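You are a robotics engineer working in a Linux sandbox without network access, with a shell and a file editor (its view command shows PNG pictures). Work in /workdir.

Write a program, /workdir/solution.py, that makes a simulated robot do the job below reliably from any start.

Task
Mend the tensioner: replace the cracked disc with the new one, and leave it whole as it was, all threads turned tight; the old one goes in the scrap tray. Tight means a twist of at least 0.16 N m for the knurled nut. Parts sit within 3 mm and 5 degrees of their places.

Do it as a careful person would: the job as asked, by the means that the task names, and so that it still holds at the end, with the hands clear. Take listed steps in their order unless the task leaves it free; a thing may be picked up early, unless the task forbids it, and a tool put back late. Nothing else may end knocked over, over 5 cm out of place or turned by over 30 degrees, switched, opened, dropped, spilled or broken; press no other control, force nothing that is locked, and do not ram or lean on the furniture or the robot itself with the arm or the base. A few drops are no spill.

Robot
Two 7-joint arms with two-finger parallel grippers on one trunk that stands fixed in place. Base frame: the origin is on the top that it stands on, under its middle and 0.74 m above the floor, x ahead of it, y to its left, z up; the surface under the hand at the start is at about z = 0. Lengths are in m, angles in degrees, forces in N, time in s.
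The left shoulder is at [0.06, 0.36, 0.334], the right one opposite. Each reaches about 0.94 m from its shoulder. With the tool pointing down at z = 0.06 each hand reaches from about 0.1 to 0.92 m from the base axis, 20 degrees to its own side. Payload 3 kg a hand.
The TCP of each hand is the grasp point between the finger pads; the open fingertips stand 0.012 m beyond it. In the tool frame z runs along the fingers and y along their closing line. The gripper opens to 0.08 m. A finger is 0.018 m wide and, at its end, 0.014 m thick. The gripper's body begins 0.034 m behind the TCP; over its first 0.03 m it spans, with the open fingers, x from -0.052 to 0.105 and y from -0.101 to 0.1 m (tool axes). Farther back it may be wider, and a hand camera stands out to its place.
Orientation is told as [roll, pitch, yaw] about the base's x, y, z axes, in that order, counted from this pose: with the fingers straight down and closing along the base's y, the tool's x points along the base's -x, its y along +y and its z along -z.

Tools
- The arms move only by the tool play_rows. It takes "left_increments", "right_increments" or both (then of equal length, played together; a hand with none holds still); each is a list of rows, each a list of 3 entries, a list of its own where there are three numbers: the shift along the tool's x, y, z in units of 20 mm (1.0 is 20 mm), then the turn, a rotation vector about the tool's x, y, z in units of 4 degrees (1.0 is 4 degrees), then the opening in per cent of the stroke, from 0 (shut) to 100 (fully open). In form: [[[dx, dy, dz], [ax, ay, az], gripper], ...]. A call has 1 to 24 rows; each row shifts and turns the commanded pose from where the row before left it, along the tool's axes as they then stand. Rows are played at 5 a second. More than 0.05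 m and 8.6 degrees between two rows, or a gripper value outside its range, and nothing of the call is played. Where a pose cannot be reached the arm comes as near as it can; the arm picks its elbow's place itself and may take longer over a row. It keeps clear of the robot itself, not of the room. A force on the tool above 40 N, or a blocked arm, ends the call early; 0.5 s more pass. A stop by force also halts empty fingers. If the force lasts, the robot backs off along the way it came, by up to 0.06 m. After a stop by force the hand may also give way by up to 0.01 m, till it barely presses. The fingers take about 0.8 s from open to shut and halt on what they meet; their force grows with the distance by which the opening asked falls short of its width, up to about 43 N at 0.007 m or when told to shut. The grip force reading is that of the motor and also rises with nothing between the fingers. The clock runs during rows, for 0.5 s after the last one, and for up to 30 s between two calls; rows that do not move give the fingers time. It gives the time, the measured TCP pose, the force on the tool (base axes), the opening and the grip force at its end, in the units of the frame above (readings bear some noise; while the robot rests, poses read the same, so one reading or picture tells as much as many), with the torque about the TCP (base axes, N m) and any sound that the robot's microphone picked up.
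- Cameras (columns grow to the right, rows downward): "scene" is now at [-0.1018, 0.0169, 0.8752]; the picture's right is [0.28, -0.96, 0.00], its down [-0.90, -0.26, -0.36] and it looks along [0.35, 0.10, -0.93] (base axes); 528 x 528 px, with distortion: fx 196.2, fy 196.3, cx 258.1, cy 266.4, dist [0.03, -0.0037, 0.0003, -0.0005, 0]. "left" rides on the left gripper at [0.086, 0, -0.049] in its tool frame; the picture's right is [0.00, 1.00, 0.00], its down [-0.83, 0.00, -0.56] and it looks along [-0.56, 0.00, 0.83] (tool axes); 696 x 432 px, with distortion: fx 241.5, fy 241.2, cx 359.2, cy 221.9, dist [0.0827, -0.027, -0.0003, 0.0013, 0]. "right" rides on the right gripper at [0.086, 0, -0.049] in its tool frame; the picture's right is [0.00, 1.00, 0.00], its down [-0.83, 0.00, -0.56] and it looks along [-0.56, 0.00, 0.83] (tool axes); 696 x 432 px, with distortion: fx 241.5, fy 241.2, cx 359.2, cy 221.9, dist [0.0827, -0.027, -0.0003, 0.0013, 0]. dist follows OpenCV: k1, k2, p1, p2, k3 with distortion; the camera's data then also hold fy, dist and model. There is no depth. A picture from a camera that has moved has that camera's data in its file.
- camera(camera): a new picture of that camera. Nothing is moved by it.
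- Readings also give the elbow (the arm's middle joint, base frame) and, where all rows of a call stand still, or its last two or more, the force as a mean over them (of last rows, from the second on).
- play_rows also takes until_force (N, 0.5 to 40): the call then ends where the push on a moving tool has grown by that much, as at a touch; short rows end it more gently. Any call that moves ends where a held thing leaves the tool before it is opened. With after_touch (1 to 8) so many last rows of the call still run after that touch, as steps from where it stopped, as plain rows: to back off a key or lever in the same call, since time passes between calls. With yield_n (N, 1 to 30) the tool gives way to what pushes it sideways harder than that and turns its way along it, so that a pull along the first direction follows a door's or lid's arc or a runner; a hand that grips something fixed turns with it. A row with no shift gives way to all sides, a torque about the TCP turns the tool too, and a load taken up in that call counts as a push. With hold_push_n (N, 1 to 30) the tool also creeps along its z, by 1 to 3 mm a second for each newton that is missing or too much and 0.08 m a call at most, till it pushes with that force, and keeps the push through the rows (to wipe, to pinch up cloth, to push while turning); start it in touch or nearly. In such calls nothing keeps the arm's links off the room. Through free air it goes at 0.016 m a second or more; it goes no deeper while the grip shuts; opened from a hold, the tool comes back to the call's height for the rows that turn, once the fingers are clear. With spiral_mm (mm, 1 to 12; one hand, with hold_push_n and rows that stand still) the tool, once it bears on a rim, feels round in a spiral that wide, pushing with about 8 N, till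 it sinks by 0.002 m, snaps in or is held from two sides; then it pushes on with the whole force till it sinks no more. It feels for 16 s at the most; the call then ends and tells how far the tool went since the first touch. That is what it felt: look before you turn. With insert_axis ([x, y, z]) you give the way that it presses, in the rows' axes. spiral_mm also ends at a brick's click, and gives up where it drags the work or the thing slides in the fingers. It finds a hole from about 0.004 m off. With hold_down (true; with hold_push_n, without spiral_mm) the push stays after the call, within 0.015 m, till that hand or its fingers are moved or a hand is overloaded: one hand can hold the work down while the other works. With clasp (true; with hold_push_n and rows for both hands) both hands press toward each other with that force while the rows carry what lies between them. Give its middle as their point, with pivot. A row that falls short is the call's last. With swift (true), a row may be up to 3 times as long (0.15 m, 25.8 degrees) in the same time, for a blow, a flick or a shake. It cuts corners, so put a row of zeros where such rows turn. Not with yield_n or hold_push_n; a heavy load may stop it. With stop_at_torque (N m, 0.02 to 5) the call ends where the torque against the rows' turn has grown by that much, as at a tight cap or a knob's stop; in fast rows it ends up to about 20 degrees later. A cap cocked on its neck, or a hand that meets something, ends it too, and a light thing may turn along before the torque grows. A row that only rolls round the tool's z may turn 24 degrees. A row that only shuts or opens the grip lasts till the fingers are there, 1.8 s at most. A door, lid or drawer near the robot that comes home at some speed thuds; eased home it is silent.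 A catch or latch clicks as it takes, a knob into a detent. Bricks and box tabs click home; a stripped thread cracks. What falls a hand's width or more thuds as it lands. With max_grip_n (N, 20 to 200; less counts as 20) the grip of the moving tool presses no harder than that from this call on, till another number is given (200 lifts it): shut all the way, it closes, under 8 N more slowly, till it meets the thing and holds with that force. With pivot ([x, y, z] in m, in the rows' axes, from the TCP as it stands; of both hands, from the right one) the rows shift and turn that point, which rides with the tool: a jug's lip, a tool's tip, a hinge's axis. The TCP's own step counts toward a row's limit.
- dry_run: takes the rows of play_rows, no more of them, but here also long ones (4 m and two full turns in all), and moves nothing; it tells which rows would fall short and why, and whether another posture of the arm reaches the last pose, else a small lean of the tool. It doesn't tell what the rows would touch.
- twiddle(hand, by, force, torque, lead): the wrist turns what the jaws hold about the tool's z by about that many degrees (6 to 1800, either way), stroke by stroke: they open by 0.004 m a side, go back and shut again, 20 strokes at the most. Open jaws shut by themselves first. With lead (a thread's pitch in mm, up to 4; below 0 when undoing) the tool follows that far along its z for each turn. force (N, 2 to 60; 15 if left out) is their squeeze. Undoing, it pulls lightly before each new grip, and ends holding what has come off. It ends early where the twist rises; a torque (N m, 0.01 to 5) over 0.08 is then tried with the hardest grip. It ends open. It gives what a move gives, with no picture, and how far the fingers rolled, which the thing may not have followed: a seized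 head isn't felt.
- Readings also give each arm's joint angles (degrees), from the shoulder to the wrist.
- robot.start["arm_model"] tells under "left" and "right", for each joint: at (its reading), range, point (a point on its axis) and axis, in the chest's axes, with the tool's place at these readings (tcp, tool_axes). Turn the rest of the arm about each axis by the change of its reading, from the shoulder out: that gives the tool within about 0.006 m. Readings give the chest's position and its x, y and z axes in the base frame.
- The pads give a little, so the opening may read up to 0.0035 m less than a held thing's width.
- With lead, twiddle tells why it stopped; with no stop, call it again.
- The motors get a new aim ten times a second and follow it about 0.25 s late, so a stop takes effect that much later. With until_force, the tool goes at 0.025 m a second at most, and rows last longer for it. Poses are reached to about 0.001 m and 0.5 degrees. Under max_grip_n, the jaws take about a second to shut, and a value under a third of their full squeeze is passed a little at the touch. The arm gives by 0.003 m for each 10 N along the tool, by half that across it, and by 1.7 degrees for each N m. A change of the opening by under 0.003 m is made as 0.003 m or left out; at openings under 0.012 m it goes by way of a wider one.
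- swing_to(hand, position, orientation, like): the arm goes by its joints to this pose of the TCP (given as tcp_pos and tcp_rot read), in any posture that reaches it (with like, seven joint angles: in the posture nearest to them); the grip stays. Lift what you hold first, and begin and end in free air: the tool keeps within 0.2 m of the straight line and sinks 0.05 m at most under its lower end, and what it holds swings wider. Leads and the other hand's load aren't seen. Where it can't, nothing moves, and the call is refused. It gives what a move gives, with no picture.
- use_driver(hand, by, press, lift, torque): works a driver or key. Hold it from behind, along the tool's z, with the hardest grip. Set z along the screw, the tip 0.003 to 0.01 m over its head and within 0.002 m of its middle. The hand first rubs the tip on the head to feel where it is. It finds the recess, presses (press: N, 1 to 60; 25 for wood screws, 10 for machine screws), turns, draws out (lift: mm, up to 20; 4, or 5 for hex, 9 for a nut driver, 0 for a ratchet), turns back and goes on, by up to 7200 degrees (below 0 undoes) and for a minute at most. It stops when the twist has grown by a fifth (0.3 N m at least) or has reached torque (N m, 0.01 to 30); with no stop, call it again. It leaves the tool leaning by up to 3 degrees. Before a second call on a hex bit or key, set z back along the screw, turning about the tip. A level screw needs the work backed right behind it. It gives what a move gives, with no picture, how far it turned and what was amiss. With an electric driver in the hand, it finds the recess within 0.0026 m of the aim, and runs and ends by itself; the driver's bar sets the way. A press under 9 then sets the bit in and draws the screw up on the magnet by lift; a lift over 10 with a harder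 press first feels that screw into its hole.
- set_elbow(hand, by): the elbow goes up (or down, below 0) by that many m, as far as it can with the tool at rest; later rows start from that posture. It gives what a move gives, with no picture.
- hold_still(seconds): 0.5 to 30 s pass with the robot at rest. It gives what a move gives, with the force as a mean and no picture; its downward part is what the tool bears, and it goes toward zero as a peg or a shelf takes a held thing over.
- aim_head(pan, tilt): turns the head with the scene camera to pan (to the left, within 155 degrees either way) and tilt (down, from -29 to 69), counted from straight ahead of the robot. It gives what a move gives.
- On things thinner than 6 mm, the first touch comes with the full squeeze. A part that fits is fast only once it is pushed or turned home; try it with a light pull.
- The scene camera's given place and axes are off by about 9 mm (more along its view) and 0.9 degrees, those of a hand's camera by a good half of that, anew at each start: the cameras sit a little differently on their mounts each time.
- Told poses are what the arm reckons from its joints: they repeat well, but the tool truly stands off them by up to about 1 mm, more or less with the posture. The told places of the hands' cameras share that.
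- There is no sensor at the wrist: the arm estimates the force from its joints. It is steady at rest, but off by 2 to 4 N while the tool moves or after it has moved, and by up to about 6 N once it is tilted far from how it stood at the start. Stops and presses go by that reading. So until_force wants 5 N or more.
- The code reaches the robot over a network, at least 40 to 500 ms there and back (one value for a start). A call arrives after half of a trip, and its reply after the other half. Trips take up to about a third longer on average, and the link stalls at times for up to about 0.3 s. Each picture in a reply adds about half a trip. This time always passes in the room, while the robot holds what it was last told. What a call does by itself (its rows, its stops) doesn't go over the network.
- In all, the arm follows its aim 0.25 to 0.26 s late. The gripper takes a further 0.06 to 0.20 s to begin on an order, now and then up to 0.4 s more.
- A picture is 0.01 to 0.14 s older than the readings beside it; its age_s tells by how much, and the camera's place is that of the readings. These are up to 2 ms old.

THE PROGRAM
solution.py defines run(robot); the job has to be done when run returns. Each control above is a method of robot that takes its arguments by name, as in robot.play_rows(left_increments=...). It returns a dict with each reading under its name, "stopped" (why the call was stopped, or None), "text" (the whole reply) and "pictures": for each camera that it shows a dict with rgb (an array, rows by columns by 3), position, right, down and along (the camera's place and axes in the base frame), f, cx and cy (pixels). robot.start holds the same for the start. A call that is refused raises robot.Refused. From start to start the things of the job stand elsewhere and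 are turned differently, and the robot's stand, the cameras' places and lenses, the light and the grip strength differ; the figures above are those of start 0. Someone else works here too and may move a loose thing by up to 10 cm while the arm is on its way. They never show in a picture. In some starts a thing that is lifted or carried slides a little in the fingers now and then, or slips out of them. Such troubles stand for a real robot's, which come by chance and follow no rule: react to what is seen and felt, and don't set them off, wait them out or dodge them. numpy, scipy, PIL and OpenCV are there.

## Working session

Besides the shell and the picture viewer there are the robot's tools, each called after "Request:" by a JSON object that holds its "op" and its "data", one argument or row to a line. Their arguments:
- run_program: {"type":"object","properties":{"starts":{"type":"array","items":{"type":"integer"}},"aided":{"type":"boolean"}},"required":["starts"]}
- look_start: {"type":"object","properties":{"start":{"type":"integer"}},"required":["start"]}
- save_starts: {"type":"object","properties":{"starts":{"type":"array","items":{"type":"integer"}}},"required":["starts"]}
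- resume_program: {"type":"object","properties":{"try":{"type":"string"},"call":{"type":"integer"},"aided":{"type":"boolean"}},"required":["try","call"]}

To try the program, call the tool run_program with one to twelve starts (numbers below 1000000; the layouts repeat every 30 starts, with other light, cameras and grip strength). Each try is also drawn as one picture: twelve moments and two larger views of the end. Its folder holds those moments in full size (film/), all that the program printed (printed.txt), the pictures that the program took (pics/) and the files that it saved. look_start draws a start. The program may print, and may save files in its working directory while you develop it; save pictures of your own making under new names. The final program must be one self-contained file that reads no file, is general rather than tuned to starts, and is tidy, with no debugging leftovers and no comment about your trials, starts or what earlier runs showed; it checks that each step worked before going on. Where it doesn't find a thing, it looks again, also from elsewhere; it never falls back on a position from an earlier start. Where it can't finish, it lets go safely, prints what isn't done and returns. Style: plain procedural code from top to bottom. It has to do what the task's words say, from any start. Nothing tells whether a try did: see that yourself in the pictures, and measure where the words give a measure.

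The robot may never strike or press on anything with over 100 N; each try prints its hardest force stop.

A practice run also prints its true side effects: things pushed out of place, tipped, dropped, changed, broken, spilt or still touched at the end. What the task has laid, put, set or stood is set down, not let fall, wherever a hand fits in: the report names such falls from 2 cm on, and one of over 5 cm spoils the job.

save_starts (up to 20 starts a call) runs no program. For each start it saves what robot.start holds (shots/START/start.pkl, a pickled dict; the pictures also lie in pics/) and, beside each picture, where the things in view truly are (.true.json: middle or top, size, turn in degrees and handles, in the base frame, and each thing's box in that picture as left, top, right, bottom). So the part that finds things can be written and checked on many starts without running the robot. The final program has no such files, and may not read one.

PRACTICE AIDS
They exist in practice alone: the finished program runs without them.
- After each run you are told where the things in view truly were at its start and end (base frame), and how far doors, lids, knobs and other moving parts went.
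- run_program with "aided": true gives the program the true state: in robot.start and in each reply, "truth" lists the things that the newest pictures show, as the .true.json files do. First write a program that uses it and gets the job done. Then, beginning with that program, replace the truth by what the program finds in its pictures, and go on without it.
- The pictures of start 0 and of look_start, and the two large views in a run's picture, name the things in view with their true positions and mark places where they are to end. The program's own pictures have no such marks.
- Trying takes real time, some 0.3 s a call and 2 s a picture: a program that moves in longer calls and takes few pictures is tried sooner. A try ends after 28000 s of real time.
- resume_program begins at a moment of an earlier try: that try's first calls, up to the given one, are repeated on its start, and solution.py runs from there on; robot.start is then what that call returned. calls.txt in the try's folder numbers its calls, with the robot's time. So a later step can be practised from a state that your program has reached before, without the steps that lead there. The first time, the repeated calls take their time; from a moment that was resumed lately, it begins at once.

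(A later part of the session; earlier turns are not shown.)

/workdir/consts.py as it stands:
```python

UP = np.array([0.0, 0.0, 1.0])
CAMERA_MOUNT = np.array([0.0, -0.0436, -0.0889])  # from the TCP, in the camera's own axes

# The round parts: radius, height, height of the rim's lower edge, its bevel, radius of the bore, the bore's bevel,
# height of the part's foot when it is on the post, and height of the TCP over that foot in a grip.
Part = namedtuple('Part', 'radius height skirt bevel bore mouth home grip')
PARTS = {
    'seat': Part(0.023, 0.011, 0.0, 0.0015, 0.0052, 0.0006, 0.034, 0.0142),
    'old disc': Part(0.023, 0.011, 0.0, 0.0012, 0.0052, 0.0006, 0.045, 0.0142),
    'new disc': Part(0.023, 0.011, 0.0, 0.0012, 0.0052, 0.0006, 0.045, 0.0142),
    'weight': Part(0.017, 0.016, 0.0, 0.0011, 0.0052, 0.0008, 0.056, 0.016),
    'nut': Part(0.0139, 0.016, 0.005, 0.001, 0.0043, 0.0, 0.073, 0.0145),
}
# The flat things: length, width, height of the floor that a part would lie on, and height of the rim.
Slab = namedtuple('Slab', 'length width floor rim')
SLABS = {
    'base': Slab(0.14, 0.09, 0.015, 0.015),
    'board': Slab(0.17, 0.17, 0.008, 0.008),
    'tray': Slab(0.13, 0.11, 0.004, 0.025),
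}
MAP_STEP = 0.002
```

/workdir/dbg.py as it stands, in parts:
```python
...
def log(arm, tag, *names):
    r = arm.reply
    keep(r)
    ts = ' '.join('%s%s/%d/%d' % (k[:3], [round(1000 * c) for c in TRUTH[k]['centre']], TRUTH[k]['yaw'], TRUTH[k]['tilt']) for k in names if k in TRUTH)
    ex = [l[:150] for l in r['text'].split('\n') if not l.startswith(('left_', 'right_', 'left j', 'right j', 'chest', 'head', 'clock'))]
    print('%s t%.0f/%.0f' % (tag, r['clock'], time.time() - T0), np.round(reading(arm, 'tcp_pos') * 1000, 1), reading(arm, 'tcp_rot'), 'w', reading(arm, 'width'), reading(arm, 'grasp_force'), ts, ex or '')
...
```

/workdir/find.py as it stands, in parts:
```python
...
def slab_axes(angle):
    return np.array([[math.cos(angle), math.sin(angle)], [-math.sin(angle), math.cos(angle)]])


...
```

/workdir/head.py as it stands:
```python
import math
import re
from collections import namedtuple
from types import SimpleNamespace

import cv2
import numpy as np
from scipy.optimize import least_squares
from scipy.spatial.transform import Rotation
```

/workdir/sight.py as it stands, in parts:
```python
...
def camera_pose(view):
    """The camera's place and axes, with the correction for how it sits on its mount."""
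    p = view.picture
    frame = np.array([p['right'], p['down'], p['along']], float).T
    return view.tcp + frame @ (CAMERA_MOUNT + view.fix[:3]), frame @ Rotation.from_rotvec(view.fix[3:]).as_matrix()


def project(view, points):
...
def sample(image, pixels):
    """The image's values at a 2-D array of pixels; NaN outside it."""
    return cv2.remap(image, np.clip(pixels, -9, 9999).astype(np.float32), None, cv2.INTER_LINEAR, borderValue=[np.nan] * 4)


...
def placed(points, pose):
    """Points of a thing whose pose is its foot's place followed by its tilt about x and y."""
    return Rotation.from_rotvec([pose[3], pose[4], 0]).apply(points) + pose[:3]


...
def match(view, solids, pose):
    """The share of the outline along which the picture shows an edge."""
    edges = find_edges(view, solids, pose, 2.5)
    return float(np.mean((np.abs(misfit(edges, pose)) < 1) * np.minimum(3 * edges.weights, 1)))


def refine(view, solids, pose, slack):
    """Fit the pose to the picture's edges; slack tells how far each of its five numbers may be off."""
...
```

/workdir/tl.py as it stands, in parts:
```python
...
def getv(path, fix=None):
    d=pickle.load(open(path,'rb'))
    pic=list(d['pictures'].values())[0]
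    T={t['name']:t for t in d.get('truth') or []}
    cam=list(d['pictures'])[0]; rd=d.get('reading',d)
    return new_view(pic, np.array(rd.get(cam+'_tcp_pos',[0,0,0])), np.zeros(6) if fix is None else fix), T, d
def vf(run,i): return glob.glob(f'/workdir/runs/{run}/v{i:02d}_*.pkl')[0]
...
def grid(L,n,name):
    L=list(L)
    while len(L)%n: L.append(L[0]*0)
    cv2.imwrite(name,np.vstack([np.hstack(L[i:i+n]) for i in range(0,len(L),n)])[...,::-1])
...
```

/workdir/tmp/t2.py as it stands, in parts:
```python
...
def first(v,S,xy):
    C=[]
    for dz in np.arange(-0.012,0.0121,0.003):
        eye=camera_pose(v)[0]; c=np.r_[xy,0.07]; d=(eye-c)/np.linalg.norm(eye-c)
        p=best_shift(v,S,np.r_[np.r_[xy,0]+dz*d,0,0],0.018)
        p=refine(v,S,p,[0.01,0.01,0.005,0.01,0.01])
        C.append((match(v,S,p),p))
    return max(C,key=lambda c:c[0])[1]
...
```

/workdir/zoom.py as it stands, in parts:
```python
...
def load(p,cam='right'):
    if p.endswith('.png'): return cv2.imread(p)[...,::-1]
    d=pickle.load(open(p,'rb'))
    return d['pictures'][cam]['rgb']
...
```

View /workdir/tmp/a.png

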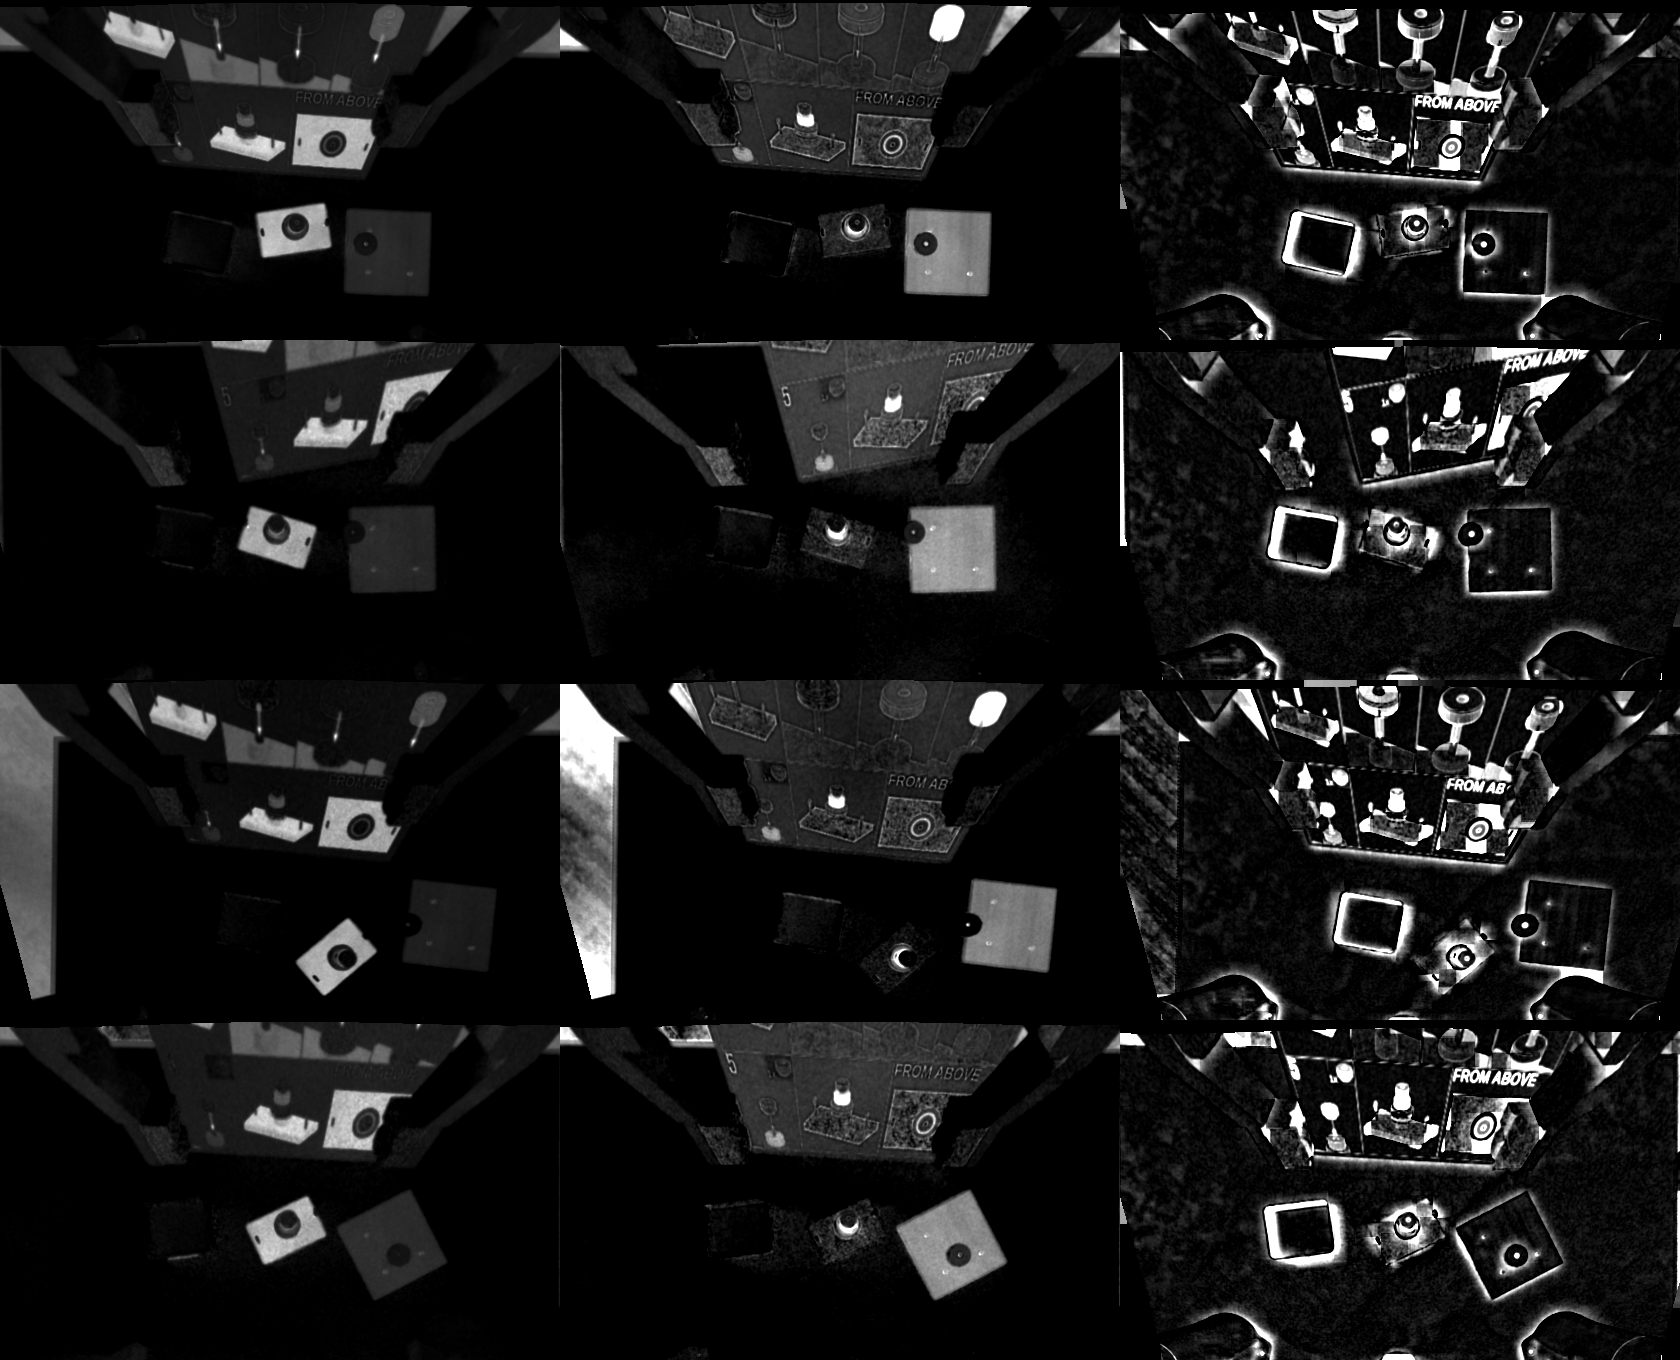

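```bash
cd /workdir && cat > tmp/t9.py <<'E'
exec(open('/workdir/tl.py').read())
FIX=pickle.load(open('tmp/fix.pkl','rb'))
L=[]
for f,s in [(vf(f'014_start{s}',i),s) for s,i in ((5,2),(7,2),(9,2),(9,3),(9,45),(9,49))]+[(vf('016_start12',2),0),(vf('016_start4',1),0)]:
    v,T,d=getv(f,FIX.get(s))
    t=T['scrap tin']; A=slab_axes(np.radians(t['yaw']))
    g=np.stack(np.meshgrid(np.arange(-0.09,0.09,0.0005),np.arange(-0.09,0.09,0.0005),indexing='ij'),-1)
    P=np.concatenate([g@A+t['top'][:2],np.full(g.shape[:2]+(1,),0.025)],-1)
    im=np.clip(np.nan_to_num(sample(v.rgb,project(v,P)))*1.6,0,255).astype(np.uint8)
    for a in (-1,1):
        for b in (-1,1): cv2.drawMarker(im,(180+a*110,180+b*130),(0,255,0),0,20)
    L.append(im)
grid(L,4,'tmp/a.png')
E
python3 tmp/t9.py
```

```text
(no output)
```

View /workdir/tmp/a.png

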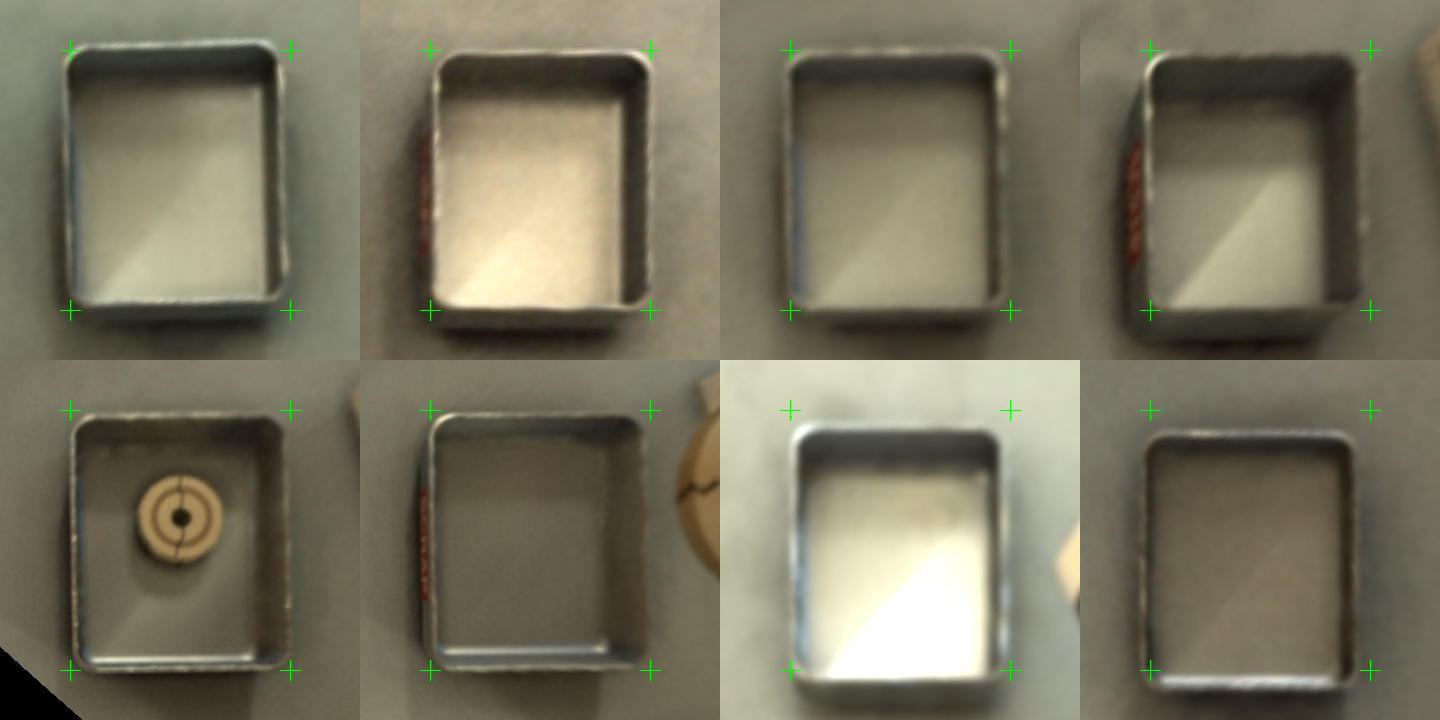

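```bash
cd /workdir && sed -i "s/'tray': Slab(0.13, 0.11,/'tray': Slab(0.127, 0.107,/" consts.py && cat > find.py <<'E'


# ---------------------------------------------------------------- finding things on the table

def top_view(view, z, step):
    """A grid over the table at height z, and the logarithm of the colours seen there (NaN where out of sight)."""
    grid = np.stack(np.meshgrid(np.arange(0.03, 0.72, step), np.arange(-0.56, 0.56, step), [z], indexing='ij'), -1)[:, :, 0]
    return grid, np.log(sample(view.rgb, project(view, grid)) + 6)


def tints(colours, table):
    """How much redder and how much yellower than the table these logarithmic colours are."""
    colours = np.nan_to_num(colours - table)
    return colours[..., 0] - colours[..., 1], colours[..., 1] - colours[..., 2]


def ramp(values, low, high):
    return np.clip((values - low) / (high - low), 0, 1).astype(np.float32)


def slab_axes(angle):
    return np.array([[math.cos(angle), math.sin(angle)], [-math.sin(angle), math.cos(angle)]])


def outside(name, pose, xy):
    """How far points lie outside a flat thing at (x, y, angle); below zero, inside it."""
    local = np.abs((np.asarray(xy)[..., :2] - pose[:2]) @ slab_axes(pose[2]).T)
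    return (local - np.array(SLABS[name][:2]) / 2).max(-1)


def find_slab(view, table, name):
    """The place (x, y, angle) of the base, the board or the tray, or None."""
    grid, colours = top_view(view, SLABS[name].rim, MAP_STEP)
    red, yellow = tints(colours, table)
    unwanted = ramp(red + yellow, 0.1, 0.22)
    if name == 'base':
        wanted, band, margin = ramp(red, 0.15, 0.45) * ramp(-yellow, -0.35, -0.2), (-0.02, 0), (0, 0.016)
    elif name == 'board':
        wanted, band, margin = ramp(yellow, 0.1, 0.3) * (red < 0.45), (-0.04, 0), (0, 0.016)
    else:
        grey = colours.mean(2)
        sharp = ramp(np.nan_to_num(cv2.dilate(grey, np.ones((3, 3))) - cv2.erode(grey, np.ones((3, 3)))), 0.05, 0.3)
        wanted, band, margin = sharp * ramp(-red - yellow, -0.4, -0.2), (-0.004, 0.003), (0.014, 0.024)
        unwanted = np.maximum(unwanted, sharp)
    offsets = np.stack(np.meshgrid(*[np.arange(-70, 71) * MAP_STEP] * 2, indexing='ij'), -1)

    def best_at(angle):
        distance = outside(name, np.array([0, 0, angle]), offsets)
        on, around = [(low < distance) & (distance < high) for low, high in (band, margin)]
        score = cv2.filter2D(wanted, -1, on / on.sum()) - cv2.filter2D(unwanted, -1, around / around.sum())
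        cell = np.unravel_index(np.argmax(score), score.shape)
        return float(score[cell]), (*grid[cell][:2], angle)

    rough = max(best_at(angle) for angle in np.radians(np.arange(0, 180, 6)))[1][2]
    score, pose = max(best_at(rough + change) for change in np.radians(np.arange(-4, 5)))
    return score, np.array(pose)


def find_walls(view, table, slabs):
    """Points (x, y, radius, top) on the leaflet and on whatever else is large, coloured and not one of the slabs."""
    grid, colours = top_view(view, 0.0, MAP_STEP)
    wall = sum(tints(cv2.GaussianBlur(colours, (0, 0), 1), table)) > 0.15
    for name, pose in slabs.items():
        wall &= outside(name, pose, grid) > 0.014
    wall = cv2.morphologyEx(wall.astype(np.uint8), cv2.MORPH_CLOSE, np.ones((5, 5)))
    wall = cv2.morphologyEx(wall, cv2.MORPH_OPEN, np.ones((29, 29))) > 0
    top = np.minimum(0.02 + np.cumsum(wall, axis=0) * MAP_STEP / LEAFLET_LEAN, 0.28)
    points = np.dstack([grid[..., :2], np.full(wall.shape, 0.008), top])
    return points[::6, ::6][wall[::6, ::6]]
E
echo "LEAFLET_LEAN = 0.56" >> consts.py
cat > tmp/t8.py <<'E'
exec(open('/workdir/tl.py').read())
L=[]
FIX=pickle.load(open('tmp/fix.pkl','rb'))
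fs=sorted(glob.glob('runs/016_start*/v*_survey.pkl'))+sorted(glob.glob('runs/014_start*/v02*.pkl'))+[vf('014_start9',i) for i in (3,45,49,4,55)]
for f in fs:
    v,T,d=getv(f,FIX.get(int(f.split('start')[1].split('/')[0])) if '014_' in f else None)
    t=time.time()
    table=np.nanmedian(top_view(v,0,0.008)[1],axis=(0,1))
    o=f.split('start')[1][:8]; F={}
    for k,n in (('base','tensioner base'),('board','tensioner parts board'),('tray','scrap tin')):
        sc,p=find_slab(v,table,k); F[k]=p
        if n in T:
            c=T[n].get('centre') or T[n]['top']; m=90 if k=='board' else 180
            o+=' %s %.2f %s %d'%(k,sc,np.round((p[:2]-c[:2])*1000),(np.degrees(p[2])-T[n]['yaw']+m/2)%m-m/2)
        else: o+=' %s %.2f ?'%(k,sc)
    print(o,'%.1fs'%(time.time()-t))
    if 'v01' in f:
        W=find_walls(v,table,F)
        g,c=top_view(v,0,0.002); im=np.nan_to_num(np.exp(c)-6).astype(np.uint8)
        for x,y,_,h in W: cv2.circle(im,(int((y+0.56)/0.002),int((x-0.03)/0.002)),1,(255,int(h*900),0),-1)
        L.append(im[::-1,::-1])
grid(L,3,'tmp/a.png')
E
python3 tmp/t8.py
```

```text
1/v01_su base 0.80 [-3. -5.] 0 board 0.63 [-4. -2.] 0 tray 0.73 [-3. -9.] 0 1.7s
1/v02_su base 0.70 [  1. -11.] 0 board 0.42 [  2. -20.] 2 tray 0.65 [-1. -5.] 0 1.7s
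11/v01_s base 0.83 [-6.  4.] 0 board 0.59 [-7.  4.] 0 tray 0.83 [-5.  3.] -1 1.6s
11/v02_s base 0.84 [ 0. -2.] 0 board 0.65 [1. 0.] 0 tray 0.81 [ 1. -3.] 1 1.6s
12/v01_s base 0.64 [1. 4.] -1 board 0.66 [-2. -2.] 0 tray 0.71 [ 1. 10.] -1 1.6s
12/v02_s base 0.72 [-5. -2.] 1 board 0.81 [-4.  4.] 0 tray 0.69 [-5. -8.] 0 1.4s
13/v01_s base 0.83 [-5. -3.] -1 board 0.73 [-4.  2.] 1 tray 0.72 [-9. -3.] 0 1.5s
13/v02_s base 0.85 [-3. -3.] -3 board 0.60 [-4.  0.] -1 tray 0.73 [-1. -3.] -2 1.6s
14/v01_s base 0.83 [-7.  5.] 0 board 0.77 [-7.  8.] 1 tray 0.70 [-10.   6.] 0 1.8s
14/v02_s base 0.83 [-3. -1.] 0 board 0.78 [-5.  4.] 1 tray 0.55 [-14. -16.] -9 1.7s
15/v01_s base 0.77 [-2. -4.] 1 board 0.71 [ 0. -5.] 0 tray 0.83 [-6. -5.] 0 1.6s
15/v02_s base 0.78 [0. 2.] 0 board 0.69 [0. 5.] -1 tray 0.77 [-2. -3.] 0 1.5s
2/v01_su base 0.71 [-3.  2.] 0 board 0.73 [-3.  9.] 0 tray 0.76 [ -1. -10.] 1 1.6s
2/v02_su base 0.69 [-5. -6.] 0 board 0.63 [-7. -7.] 0 tray 0.74 [ -5. -12.] 0 1.6s
3/v01_su base 0.70 [2. 6.] 0 board 0.54 ? tray 0.73 [2. 7.] 0 1.6s
3/v02_su base 0.75 [-6. -2.] 0 board 0.65 ? tray 0.72 [-4.  1.] 0 1.6s
4/v01_su base 0.85 [ -6. -10.] 0 board 0.56 ? tray 0.78 [ -9. -10.] -1 1.6s
4/v02_su base 0.84 [ 0. -6.] -1 board 0.47 ? tray 0.79 [ 1. -6.] -1 1.6s
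5/v01_su base 0.82 [-4. -1.] -2 board 0.71 [-4. -3.] 0 tray 0.78 [-4.  0.] -1 1.7s
5/v02_su base 0.82 [-4. 11.] 0 board 0.61 [-4. 13.] 1 tray 0.75 [-6. 14.] -1 1.7s
6/v01_su base 0.75 [4. 1.] -1 board 0.60 [ 3. -6.] 0 tray 0.67 [  0. -14.] -4 1.6s
6/v02_su base 0.82 [0. 1.] 0 board 0.64 [ 1. -2.] 0 tray 0.74 [-4.  0.] 0 1.5s
8/v01_su base 0.81 [-2.  5.] -1 board 0.79 [-3.  8.] 0 tray 0.72 [-1.  1.] -1 1.6s
8/v02_su base 0.79 [-6. -5.] 1 board 0.72 [-5. -4.] 1 tray 0.78 [ -7. -11.] 1 1.6s
5/v02_ov base 0.85 [ 2. -1.] 1 board 0.74 [6. 3.] 1 tray 0.78 [-6.  0.] -3 1.6s
7/v02_ov base 0.76 [ 0. -2.] 0 board 0.67 [0. 1.] 0 tray 0.69 [ 0. -1.] 0 1.6s
9/v02_ov base 0.84 [0. 0.] 1 board 0.63 [-1.  1.] 0 tray 0.78 [-5. -1.] -1 1.6s
9/v03_st base 0.76 [ 0. -2.] 1 board 0.45 [-1.  3.] 0 tray 0.63 [-5. -1.] 1 1.7s
9/v45_ol base 0.59 [336.  98.] -21 board 0.17 [481. 261.] 38 tray 0.84 [-3. -1.] 0 1.7s
9/v49_ol base 0.38 [332.  14.] 45 board 0.39 [357. 781.] -2 tray 0.64 [-3. -1.] 0 1.7s
9/v04_st base 0.72 [0. 0.] 1 board 0.30 [-3.  3.] 0 tray 0.52 [-5.  1.] 2 1.7s
9/v55_ne base 0.74 [ 0. -2.] 1 board 0.29 [-1.  3.] -2 tray 0.51 ? 1.6s<string>:42: RuntimeWarning: overflow encountered in subtract
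<string>:18: RuntimeWarning: overflow encountered in divide
```

View /workdir/tmp/a.png

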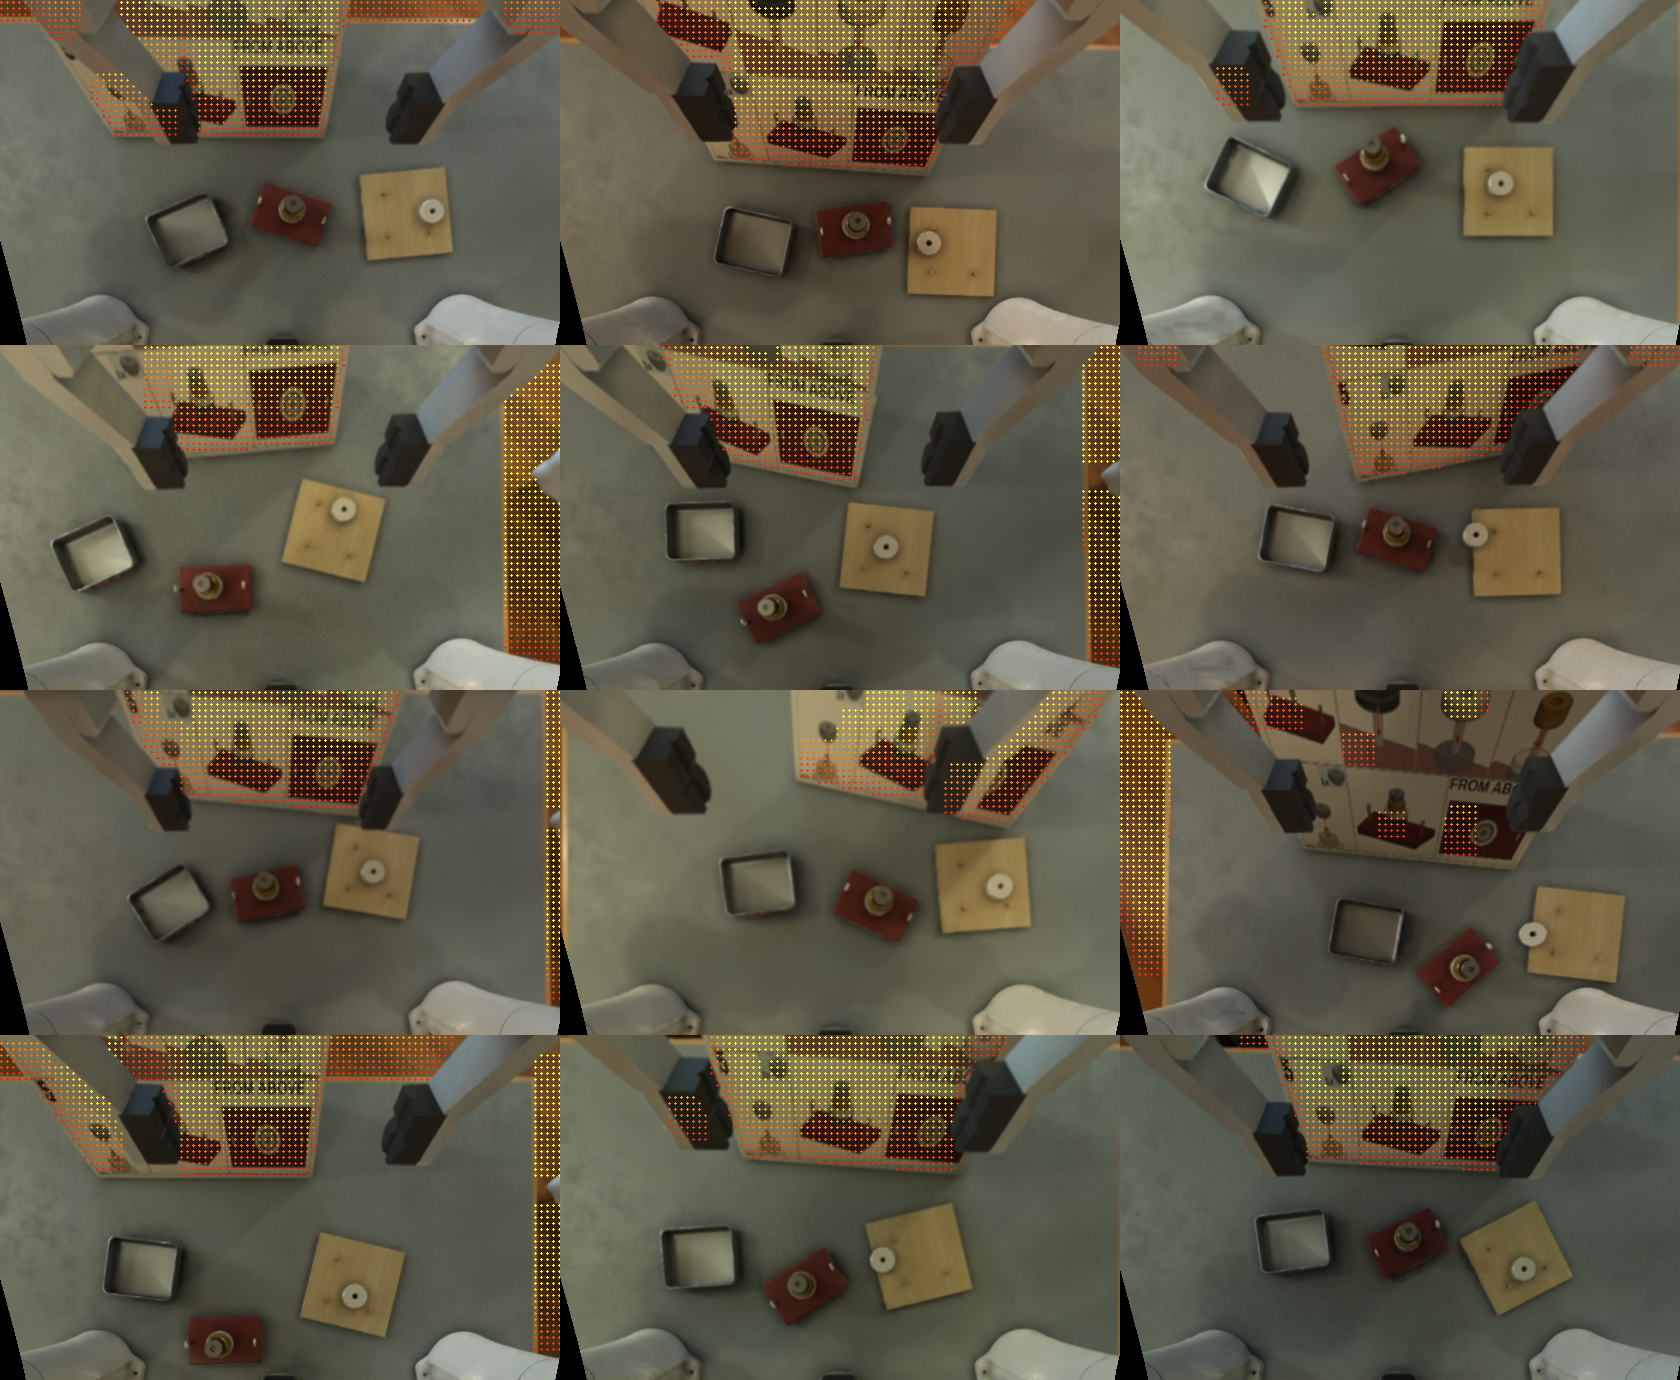

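```bash
cd /workdir && cat > tmp/t10.py <<'E'
exec(open('/workdir/tl.py').read())
fs=sorted(glob.glob('runs/016_start*/v*_survey.pkl'))+sorted(glob.glob('runs/014_start*/v02*.pkl'))
for f in fs:
    v,T,d=getv(f)
    g,c=top_view(v,0,0.002); c=cv2.GaussianBlur(c,(0,0),2)
    table=np.nanmedian(c[:190,80:-80],axis=(0,1))
    r,y=tints(c,table); br=(c-table).mean(2)
    t=T['tensioner leaflet']; loc=(g[...,:2]-t['centre'][:2])@slab_axes(np.radians(t['yaw'])).T
    leaf=(abs(loc[...,0])<0.19)&(loc[...,1]>-0.08)&(loc[...,1]<0.02)&(abs(g[...,1])<0.13)&(r<0.3)
    tab=(loc[...,1]<-0.115)&(abs(g[...,1])<0.4)&(g[...,0]>0.15)&(g[...,0]<0.43)
    for k in ('base','board','tray'): tab&=outside(k,find_slab(v,table,k)[1],g)>0.02
    print(f.split('start')[1][:8],'leaf r',np.percentile(r[leaf],[10,50]),'y',np.percentile(y[leaf],[10,50]),'sum',np.percentile((r+y)[leaf],[10,50]),'br',np.percentile(br[leaf],[50]),'| table r',np.percentile(r[tab],[90,99]),'y',np.percentile(y[tab],[90,99]),'sum',np.percentile((r+y)[tab],[90,99]))
E
python3 tmp/t10.py 2>/dev/null
```

```text
1/v01_su leaf r [0.1  0.14] y [0.08 0.09] sum [0.19 0.24] br [-0.1] | table r [0.02 0.04] y [0.01 0.03] sum [0.03 0.07]
1/v02_su leaf r [0.11 0.12] y [0.08 0.09] sum [0.19 0.21] br [-0.05] | table r [0.02 0.05] y [0.01 0.04] sum [0.04 0.09]
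11/v01_s leaf r [0.12 0.14] y [0.08 0.08] sum [0.2  0.23] br [-0.03] | table r [0.01 0.05] y [-0.    0.01] sum [0.   0.06]
11/v02_s leaf r [0.12 0.14] y [0.07 0.08] sum [0.19 0.22] br [-0.06] | table r [0.01 0.05] y [-0.02  0.01] sum [-0.01  0.06]
12/v01_s leaf r [0.1  0.11] y [0.11 0.11] sum [0.21 0.23] br [0.08] | table r [0.02 0.04] y [0.01 0.03] sum [0.03 0.06]
12/v02_s leaf r [0.11 0.12] y [0.08 0.11] sum [0.2  0.23] br [-0.06] | table r [0.02 0.04] y [0.01 0.03] sum [0.03 0.07]
13/v01_s leaf r [0.1  0.13] y [0.07 0.08] sum [0.18 0.22] br [0.03] | table r [0.02 0.03] y [0.01 0.02] sum [0.02 0.05]
13/v02_s leaf r [0.1  0.13] y [0.06 0.08] sum [0.17 0.21] br [-0.16] | table r [0.02 0.03] y [0.   0.03] sum [0.02 0.06]
14/v01_s leaf r [0.09 0.15] y [0.09 0.14] sum [0.19 0.33] br [-0.19] | table r [0.01 0.03] y [0.02 0.03] sum [0.03 0.06]
14/v02_s leaf r [0.1  0.16] y [0.07 0.11] sum [0.18 0.31] br [-0.36] | table r [0.02 0.05] y [-0.01  0.01] sum [0.01 0.06]
15/v01_s leaf r [0.11 0.12] y [0.1  0.11] sum [0.22 0.23] br [0.12] | table r [0.02 0.05] y [-0.    0.02] sum [0.02 0.06]
15/v02_s leaf r [0.11 0.12] y [0.11 0.13] sum [0.22 0.25] br [0.07] | table r [0.01 0.04] y [0.02 0.03] sum [0.03 0.06]
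2/v01_su leaf r [0.09 0.12] y [0.07 0.08] sum [0.16 0.2 ] br [-0.] | table r [0.01 0.02] y [-0.01  0.01] sum [0.   0.03]
2/v02_su leaf r [0.1  0.12] y [0.08 0.09] sum [0.18 0.22] br [-0.02] | table r [0.01 0.03] y [0.01 0.03] sum [0.02 0.06]
3/v01_su leaf r [0.07 0.09] y [0.07 0.08] sum [0.15 0.16] br [0.31] | table r [0.01 0.02] y [-0.    0.01] sum [0.01 0.03]
3/v02_su leaf r [0.07 0.08] y [0.08 0.09] sum [0.16 0.17] br [0.37] | table r [0.01 0.02] y [0.01 0.02] sum [0.01 0.04]
4/v01_su leaf r [0.09 0.1 ] y [0.09 0.11] sum [0.19 0.21] br [0.01] | table r [0.   0.03] y [0.01 0.04] sum [0.02 0.06]
4/v02_su leaf r [0.09 0.1 ] y [0.11 0.12] sum [0.2  0.22] br [0.16] | table r [0.   0.02] y [0.01 0.05] sum [0.01 0.07]
5/v01_su leaf r [0.13 0.17] y [0.07 0.08] sum [0.2  0.25] br [-0.15] | table r [0.02 0.03] y [-0.01  0.01] sum [0.01 0.04]
5/v02_su leaf r [0.14 0.19] y [0.05 0.07] sum [0.2 0.3] br [-0.48] | table r [0.02 0.04] y [-0.01  0.02] sum [0.01 0.06]
6/v01_su leaf r [0.1 0.1] y [0.06 0.08] sum [0.16 0.18] br [0.13] | table r [0.01 0.03] y [-0.01  0.01] sum [-0.01  0.03]
6/v02_su leaf r [0.1  0.11] y [0.06 0.07] sum [0.16 0.18] br [-0.] | table r [0.01 0.02] y [-0.01  0.01] sum [-0.01  0.03]
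8/v01_su leaf r [0.1  0.11] y [0.07 0.09] sum [0.18 0.2 ] br [0.16] | table r [0.01 0.04] y [-0.01  0.02] sum [0.01 0.05]
8/v02_su leaf r [0.11 0.11] y [0.09 0.1 ] sum [0.2  0.21] br [0.11] | table r [0.01 0.04] y [0.01 0.03] sum [0.02 0.07]
5/v02_ov leaf r [0.13 0.16] y [0.07 0.08] sum [0.2  0.25] br [-0.05] | table r [0.02 0.04] y [-0.    0.02] sum [0.02 0.05]
7/v02_ov leaf r [0.08 0.12] y [0.06 0.08] sum [0.15 0.21] br [-0.] | table r [0.01 0.02] y [-0.    0.01] sum [0.01 0.03]
9/v02_ov leaf r [0.07 0.09] y [0.04 0.05] sum [0.11 0.14] br [-0.05] | table r [0.01 0.03] y [-0.01  0.  ] sum [-0.    0.03]
```

```bash
cd /workdir && python3 - <<'E'
s=open('find.py').read()
s=s.replace('''def tints(''','''def table_colour(view):
    grid, colours = top_view(view, 0.0, 0.008)
    return np.nanmedian(colours[(grid[..., 0] < 0.41) & (np.abs(grid[..., 1]) < 0.4)], axis=0)


def tints(''')
s=s.replace("unwanted = ramp(red + yellow, 0.1, 0.22)","unwanted = ramp(red + yellow, 0.07, 0.15)")
s=s.replace("""        grey = colours.mean(2)
        sharp = ramp(np.nan_to_num(cv2.dilate(grey, np.ones((3, 3))) - cv2.erode(grey, np.ones((3, 3)))), 0.05, 0.3)
""","""        sharp = ramp(np.nan_to_num(np.hypot(*np.gradient(colours.mean(2)))), 0.02, 0.12)
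""")
s=s.replace("table)) > 0.15","table)) > 0.1")
s+='''

def loose(name):
    """The solid of a part that stands by itself."""
    part = PARTS[name]
    return [(part.radius, part.skirt, part.height, part.bevel, part.bore, part.mouth)]


def ring_colour(view, pose, radius, height):
    angle = np.linspace(0, 2 * np.pi, 24, endpoint=False)
    points = np.c_[radius * np.cos(angle), radius * np.sin(angle), np.full(24, height)]
    return np.median(np.log(np.nan_to_num(sample(view.rgb, project(view, placed(points, pose))[None])[0]) + 6), axis=0)


def face(view, table, name, pose):
    part = PARTS[name]
    inner, middle, outer = [ring_colour(view, pose, share * part.radius, part.height) for share in (0.48, 0.66, 0.84)]
    red, yellow = tints(outer, table)
    worn = (inner + outer - 2 * middle)[2] / 2
    return red, yellow, worn, (outer - table).mean()


def find_bores(view):
    """Points, a part's height above the table, where the picture has a dark spot the size of a bore; best first."""
    grid, colours = top_view(view, 0.016, 0.001)
    grey = np.nan_to_num(colours.mean(2))
    spots = cv2.blur(cv2.morphologyEx(cv2.blur(grey, (3, 3)), cv2.MORPH_CLOSE, cv2.getStructuringElement(cv2.MORPH_ELLIPSE, (17, 17))) - grey, (7, 7))
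    peaks = (spots > 0.1) & (spots == cv2.dilate(spots, np.ones((15, 15))))
    return grid[peaks][np.argsort(-spots[peaks])], np.sort(spots[peaks])[::-1]
'''
open('find.py','w').write(s)
E
cat > tmp/t11.py <<'E'
exec(open('/workdir/tl.py').read())
FIX=pickle.load(open('tmp/fix.pkl','rb'))
NAME = {'nut':'knurled nut', 'weight':'brass weight', 'old disc':'cracked disc', 'new disc':'disc'}
fs=sorted(glob.glob('runs/016_start*/v01*_survey.pkl'))+[f for f in sorted(glob.glob('runs/014_start*/v*.pkl')) if f.endswith(('_overview.pkl','_high.pkl','_down.pkl','end.pkl','_post.pkl'))]
TAB={s:table_colour(getv(vf(f'014_start{s}',2))[0]) for s in (5,7,9)}
for f in fs:
    s=int(f.split('start')[1].split('/')[0])
    v,T,d=getv(f,FIX.get(s) if '014_' in f else None)
    table=TAB[s] if '014_' in f else table_colour(v)
    B,S=find_bores(v); eye=camera_pose(v)[0]
    for n,tn in NAME.items():
        if tn not in T or T[tn]['centre'][2]>0.03: continue
        c=np.array(T[tn]['centre'])-[0,0,PARTS[n].height/2]
        top=c[2]+PARTS[n].height
        P=eye+(B-eye)*(eye[2]-top)/(eye[2]-0.016)
        k=np.argmin(np.linalg.norm(P[:,:2]-c[:2],axis=1))
        p=refine(v,loose(n),np.r_[P[k,:2],c[2],0,0],[0.005,0.005,0,0,0])
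        oth=[match(v,loose(m),refine(v,loose(m),np.r_[P[k,:2],c[2],0,0],[0.005,0.005,0,0,0])) for m in ('nut','weight','new disc')]
        print(f.split('start')[1][:14],n.ljust(8),'d%.2f'%np.linalg.norm(eye-c),'k%d/%d %.2f'%(k,len(B),S[k]),np.round((p[:2]-c[:2])*1000),np.array(oth),'face',np.array(face(v,table,n,p)))
E
python3 tmp/t11.py 2>&1 | sort -k2,2 -s | cut -c1-130
```

```text
1/v01_survey.p new disc d0.52 k14/242 0.93 [-2. -3.] [0.43 0.38 0.78] face [0.06 0.02 0.   0.51]
11/v01_survey. new disc d0.46 k8/327 1.54 [-6.  3.] [0.33 0.61 0.77] face [0.07 0.06 0.01 0.44]
12/v01_survey. new disc d0.49 k51/249 0.92 [ 1. -3.] [0.4  0.59 0.84] face [ 0.08  0.06 -0.01  0.37]
13/v01_survey. new disc d0.48 k27/276 0.90 [-2.  1.] [0.34 0.41 0.8 ] face [ 0.08  0.07 -0.01  0.49]
14/v01_survey. new disc d0.45 k13/246 1.34 [-5.  6.] [0.34 0.43 0.85] face [ 0.07  0.06 -0.01  0.45]
15/v01_survey. new disc d0.47 k43/279 1.32 [ 1. -4.] [0.38 0.56 0.89] face [0.06 0.03 0.01 0.4 ]
2/v01_survey.p new disc d0.49 k22/218 0.79 [-2.  9.] [0.42 0.34 0.59] face [ 0.08  0.07 -0.02  0.37]
3/v01_survey.p new disc d0.53 k17/196 0.68 [ 4. -3.] [0.37 0.44 0.74] face [ 0.06  0.05 -0.    0.52]
4/v01_survey.p new disc d0.49 k20/326 1.54 [ -6. -10.] [0.32 0.47 0.86] face [ 0.04  0.02 -0.    0.6 ]
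5/v01_survey.p new disc d0.44 k21/280 1.57 [-3. -3.] [0.34 0.36 1.  ] face [0.07 0.02 0.   0.43]
6/v01_survey.p new disc d0.43 k22/251 1.01 [ 4. -1.] [0.34 0.36 0.93] face [0.06 0.02 0.   0.42]
8/v01_survey.p new disc d0.49 k21/325 1.12 [-1.  7.] [0.38 0.52 0.72] face [ 0.08  0.07 -0.01  0.47]
5/v02_overview new disc d0.44 k12/249 1.56 [6. 3.] [0.35 0.53 0.84] face [0.07 0.03 0.01 0.44]
5/v03_stack_hi new disc d0.38 k3/159 1.29 [7. 3.] [0.37 0.49 0.88] face [ 0.07  0.04 -0.    0.5 ]
5/v13_nut_high new disc d0.30 k44/162 0.35 [73. 46.] [0.23 0.1  0.18] face [ 0.17  0.25 -0.01  0.14]
5/v18_nut_down new disc d0.28 k17/125 0.39 [ 85. 111.] [0.17 0.19 0.16] face [ 0.02  0.02  0.02 -0.12]
5/v23_weight_d new disc d0.19 k32/88 0.24 [ 52. -87.] [0.02 0.04 0.05] face [ 0.03 -0.19  0.   -2.66]
7/v02_overview new disc d0.42 k30/316 1.47 [ 2. -1.] [0.55 0.5  0.82] face [ 0.09  0.07 -0.    0.38]
7/v03_stack_hi new disc d0.27 k2/249 1.49 [0. 0.] [0.34 0.55 0.93] face [0.09 0.09 0.01 0.32]
7/v13_nut_high new disc d0.31 k3/261 1.22 [ 1. -1.] [0.39 0.46 0.85] face [0.08 0.08 0.01 0.42]
7/v18_nut_down new disc d0.28 k121/122 0.10 [19.  1.] [0.12 0.16 0.26] face [ 0.13  0.21 -0.02  0.23]
7/v24_weight_h new disc d0.28 k1/266 1.81 [ 1. -1.] [0.47 0.64 0.85] face [0.06 0.05 0.   0.78]
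7/v29_weight_d new disc d0.24 k1/111 1.32 [ 3. -2.] [0.3  0.33 0.76] face [-0.05 -0.11 -0.04  1.08]
9/v02_overview new disc d0.44 k3/285 0.81 [-1.  1.] [0.35 0.38 1.  ] face [ 0.06  0.05 -0.01  0.46]
9/v03_stack_hi new disc d0.35 k4/145 1.17 [0. 1.] [0.54 0.29 0.86] face [ 0.06  0.06 -0.01  0.37]
9/v13_nut_high new disc d0.21 k3/161 0.98 [-0. -0.] [0.23 0.19 1.  ] face [0.06 0.05 0.   0.4 ]
9/v18_nut_down new disc d0.16 k0/119 1.27 [ 1. -1.] [0.24 0.24 0.95] face [ 0.07  0.06 -0.01  0.41]
9/v29_weight_h new disc d0.26 k4/188 0.91 [ 0. -0.] [0.19 0.26 0.95] face [ 0.06  0.05 -0.    0.37]
9/v34_weight_d new disc d0.21 k33/113 0.29 [13. 41.] [0.18 0.19 0.13] face [ 0.12  0.04  0.06 -0.13]
9/v51_new_high new disc d0.19 k1/185 1.54 [ 0. -1.] [0.29 0.44 0.8 ] face [0.05 0.04 0.   0.57]
5/v13_nut_high nut      d0.19 k5/162 0.97 [1. 0.] [0.85 0.44 0.3 ] face [ 0.07  0.01  0.01 -0.27]
5/v18_nut_down nut      d0.13 k0/125 1.42 [-0.  1.] [0.82 0.27 0.14] face [ 0.08 -0.02 -0.01 -0.42]
7/v13_nut_high nut      d0.19 k12/261 0.75 [1. 0.] [0.95 0.39 0.26] face [ 0.08  0.02  0.01 -0.28]
7/v18_nut_down nut      d0.12 k0/122 1.12 [1. 0.] [0.79 0.4  0.2 ] face [ 0.09  0.01  0.   -0.41]
7/v24_weight_h nut      d0.23 k2/266 1.55 [1. 1.] [0.79 0.4  0.4 ] face [ 0.04 -0.02 -0.01 -0.01]
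7/v29_weight_d nut      d0.19 k0/111 1.86 [2. 2.] [0.93 0.45 0.34] face [ 0.02 -0.05 -0.01 -0.  ]
9/v13_nut_high nut      d0.20 k7/161 0.81 [-0.  0.] [0.75 0.44 0.26] face [ 0.06 -0.01  0.01 -0.22]
9/v18_nut_down nut      d0.14 k2/119 1.10 [ 0. -0.] [0.65 0.3  0.12] face [ 0.06 -0.04  0.   -0.28]
9/v29_weight_h nut      d0.21 k2/188 1.01 [-0. -0.] [0.81 0.32 0.14] face [0.05 0.01 0.01 0.04]
9/v34_weight_d nut      d0.14 k0/113 1.65 [ 1. -0.] [0.79 0.3  0.22] face [ 0.02  0.02 -0.    0.63]
9/v45_old_high nut      d0.26 k59/160 0.25 [9. 4.] [0.09 0.09 0.19] face [-0.01 -0.1  -0.01 -1.64]
9/v50_old_down nut      d0.27 k2/119 1.02 [ 1. -0.] [0.9  0.25 0.23] face [ 0.03  0.03 -0.03  0.32]
9/v51_new_high nut      d0.27 k2/185 0.87 [-0. -1.] [0.86 0.44 0.43] face [ 0.03  0.01 -0.04  0.28]
9/v55_new_post nut      d0.28 k1/165 0.95 [1. 0.] [0.79 0.28 0.25] face [ 0.06 -0.01 -0.   -0.26]
9/v57_weight_h nut      d0.20 k11/170 0.90 [0. 0.] [0.81 0.3  0.2 ] face [ 0.05  0.01 -0.   -0.07]
9/v59_weight_h nut      d0.18 k1/150 1.07 [-0.  0.] [0.75 0.37 0.17] face [ 0.05  0.    0.   -0.3 ]
9/v70_nut_high nut      d0.20 k20/166 0.84 [-0. -0.] [0.76 0.45 0.27] face [ 0.05 -0.    0.01 -0.2 ]
9/v45_old_high old disc d0.20 k3/160 1.31 [-1. -1.] [0.59 0.61 0.8 ] face [ 0.14  0.18  0.4  -0.02]
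9/v50_old_down old disc d0.14 k1/119 1.48 [-1. -0.] [0.33 0.38 0.88] face [ 0.13  0.18  0.48 -0.08]
9/v51_new_high old disc d0.45 k10/185 0.56 [-0. -5.] [0.55 0.49 0.82] face [0.12 0.12 0.09 0.02]
9/v55_new_post old disc d0.37 k110/165 0.13 [25.  3.] [0.41 0.33 0.38] face [ 0.03  0.01 -0.01 -0.27]
9/v57_weight_h old disc d0.23 k6/170 1.56 [-1.  0.] [0.32 0.39 0.83] face [0.12 0.15 0.48 0.15]
9/v59_weight_h old disc d0.28 k5/150 0.73 [ 13. -25.] [0.22 0.15 0.24] face [ 0.08  0.13  0.01 -0.64]
9/v68_weight_p old disc d0.34 k1/185 1.27 [-2.  1.] [0.55 0.38 1.  ] face [0.12 0.15 0.29 0.13]
9/v70_nut_high old disc d0.27 k15/166 1.05 [  9. -25.] [0.26 0.21 0.23] face [ 0.03  0.01 -0.05  0.47]
9/v79_nut_post old disc d0.34 k1/191 1.26 [-2.  0.] [0.59 0.45 0.99] face [0.12 0.14 0.29 0.1 ]
9/v81_end.pkl old disc d0.36 k114/181 0.20 [ 11. -13.] [0.32 0.33 0.5 ] face [ 0.01 -0.    0.02  0.27]
5/v23_weight_d weight   d0.13 k1/88 1.48 [-1.  0.] [0.23 0.84 0.29] face [ 0.27  0.61  0.01 -0.4 ]
7/v24_weight_h weight   d0.19 k5/266 0.90 [ 0. -0.] [0.37 0.9  0.47] face [ 0.35  0.9   0.01 -0.7 ]
7/v29_weight_d weight   d0.13 k2/111 0.96 [ 1. -0.] [0.32 0.9  0.34] face [ 0.32  0.84 -0.05 -0.65]
9/v29_weight_h weight   d0.20 k9/188 0.79 [-1.  0.] [0.43 0.91 0.32] face [ 0.34  0.86  0.08 -0.7 ]
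9/v34_weight_d weight   d0.14 k1/113 1.12 [-0.  0.] [0.24 0.96 0.24] face [ 0.36  0.88 -0.   -0.6 ]
9/v45_old_high weight   d0.24 k2/160 1.32 [ 1. -0.] [0.26 0.79 0.26] face [ 0.31  0.76  0.05 -0.25]
9/v50_old_down weight   d0.24 k0/119 1.60 [1. 0.] [0.31 0.83 0.29] face [ 0.25  0.47  0.04 -0.01]
9/v51_new_high weight   d0.32 k4/185 0.74 [  7. -26.] [0.35 0.32 0.23] face [ 0.01  0.01 -0.09 -0.12]
9/v55_new_post weight   d0.32 k0/165 1.07 [-0.  0.] [0.47 0.87 0.47] face [ 0.27  0.62  0.1  -0.47]
9/v57_weight_h weight   d0.20 k15/170 0.72 [-1.  1.] [0.44 0.9  0.33] face [ 0.35  0.88  0.06 -0.76]
9/v59_weight_h weight   d0.20 k6/150 0.72 [-0.  0.] [0.42 0.89 0.71] face [ 0.35  0.86  0.08 -0.75]
```

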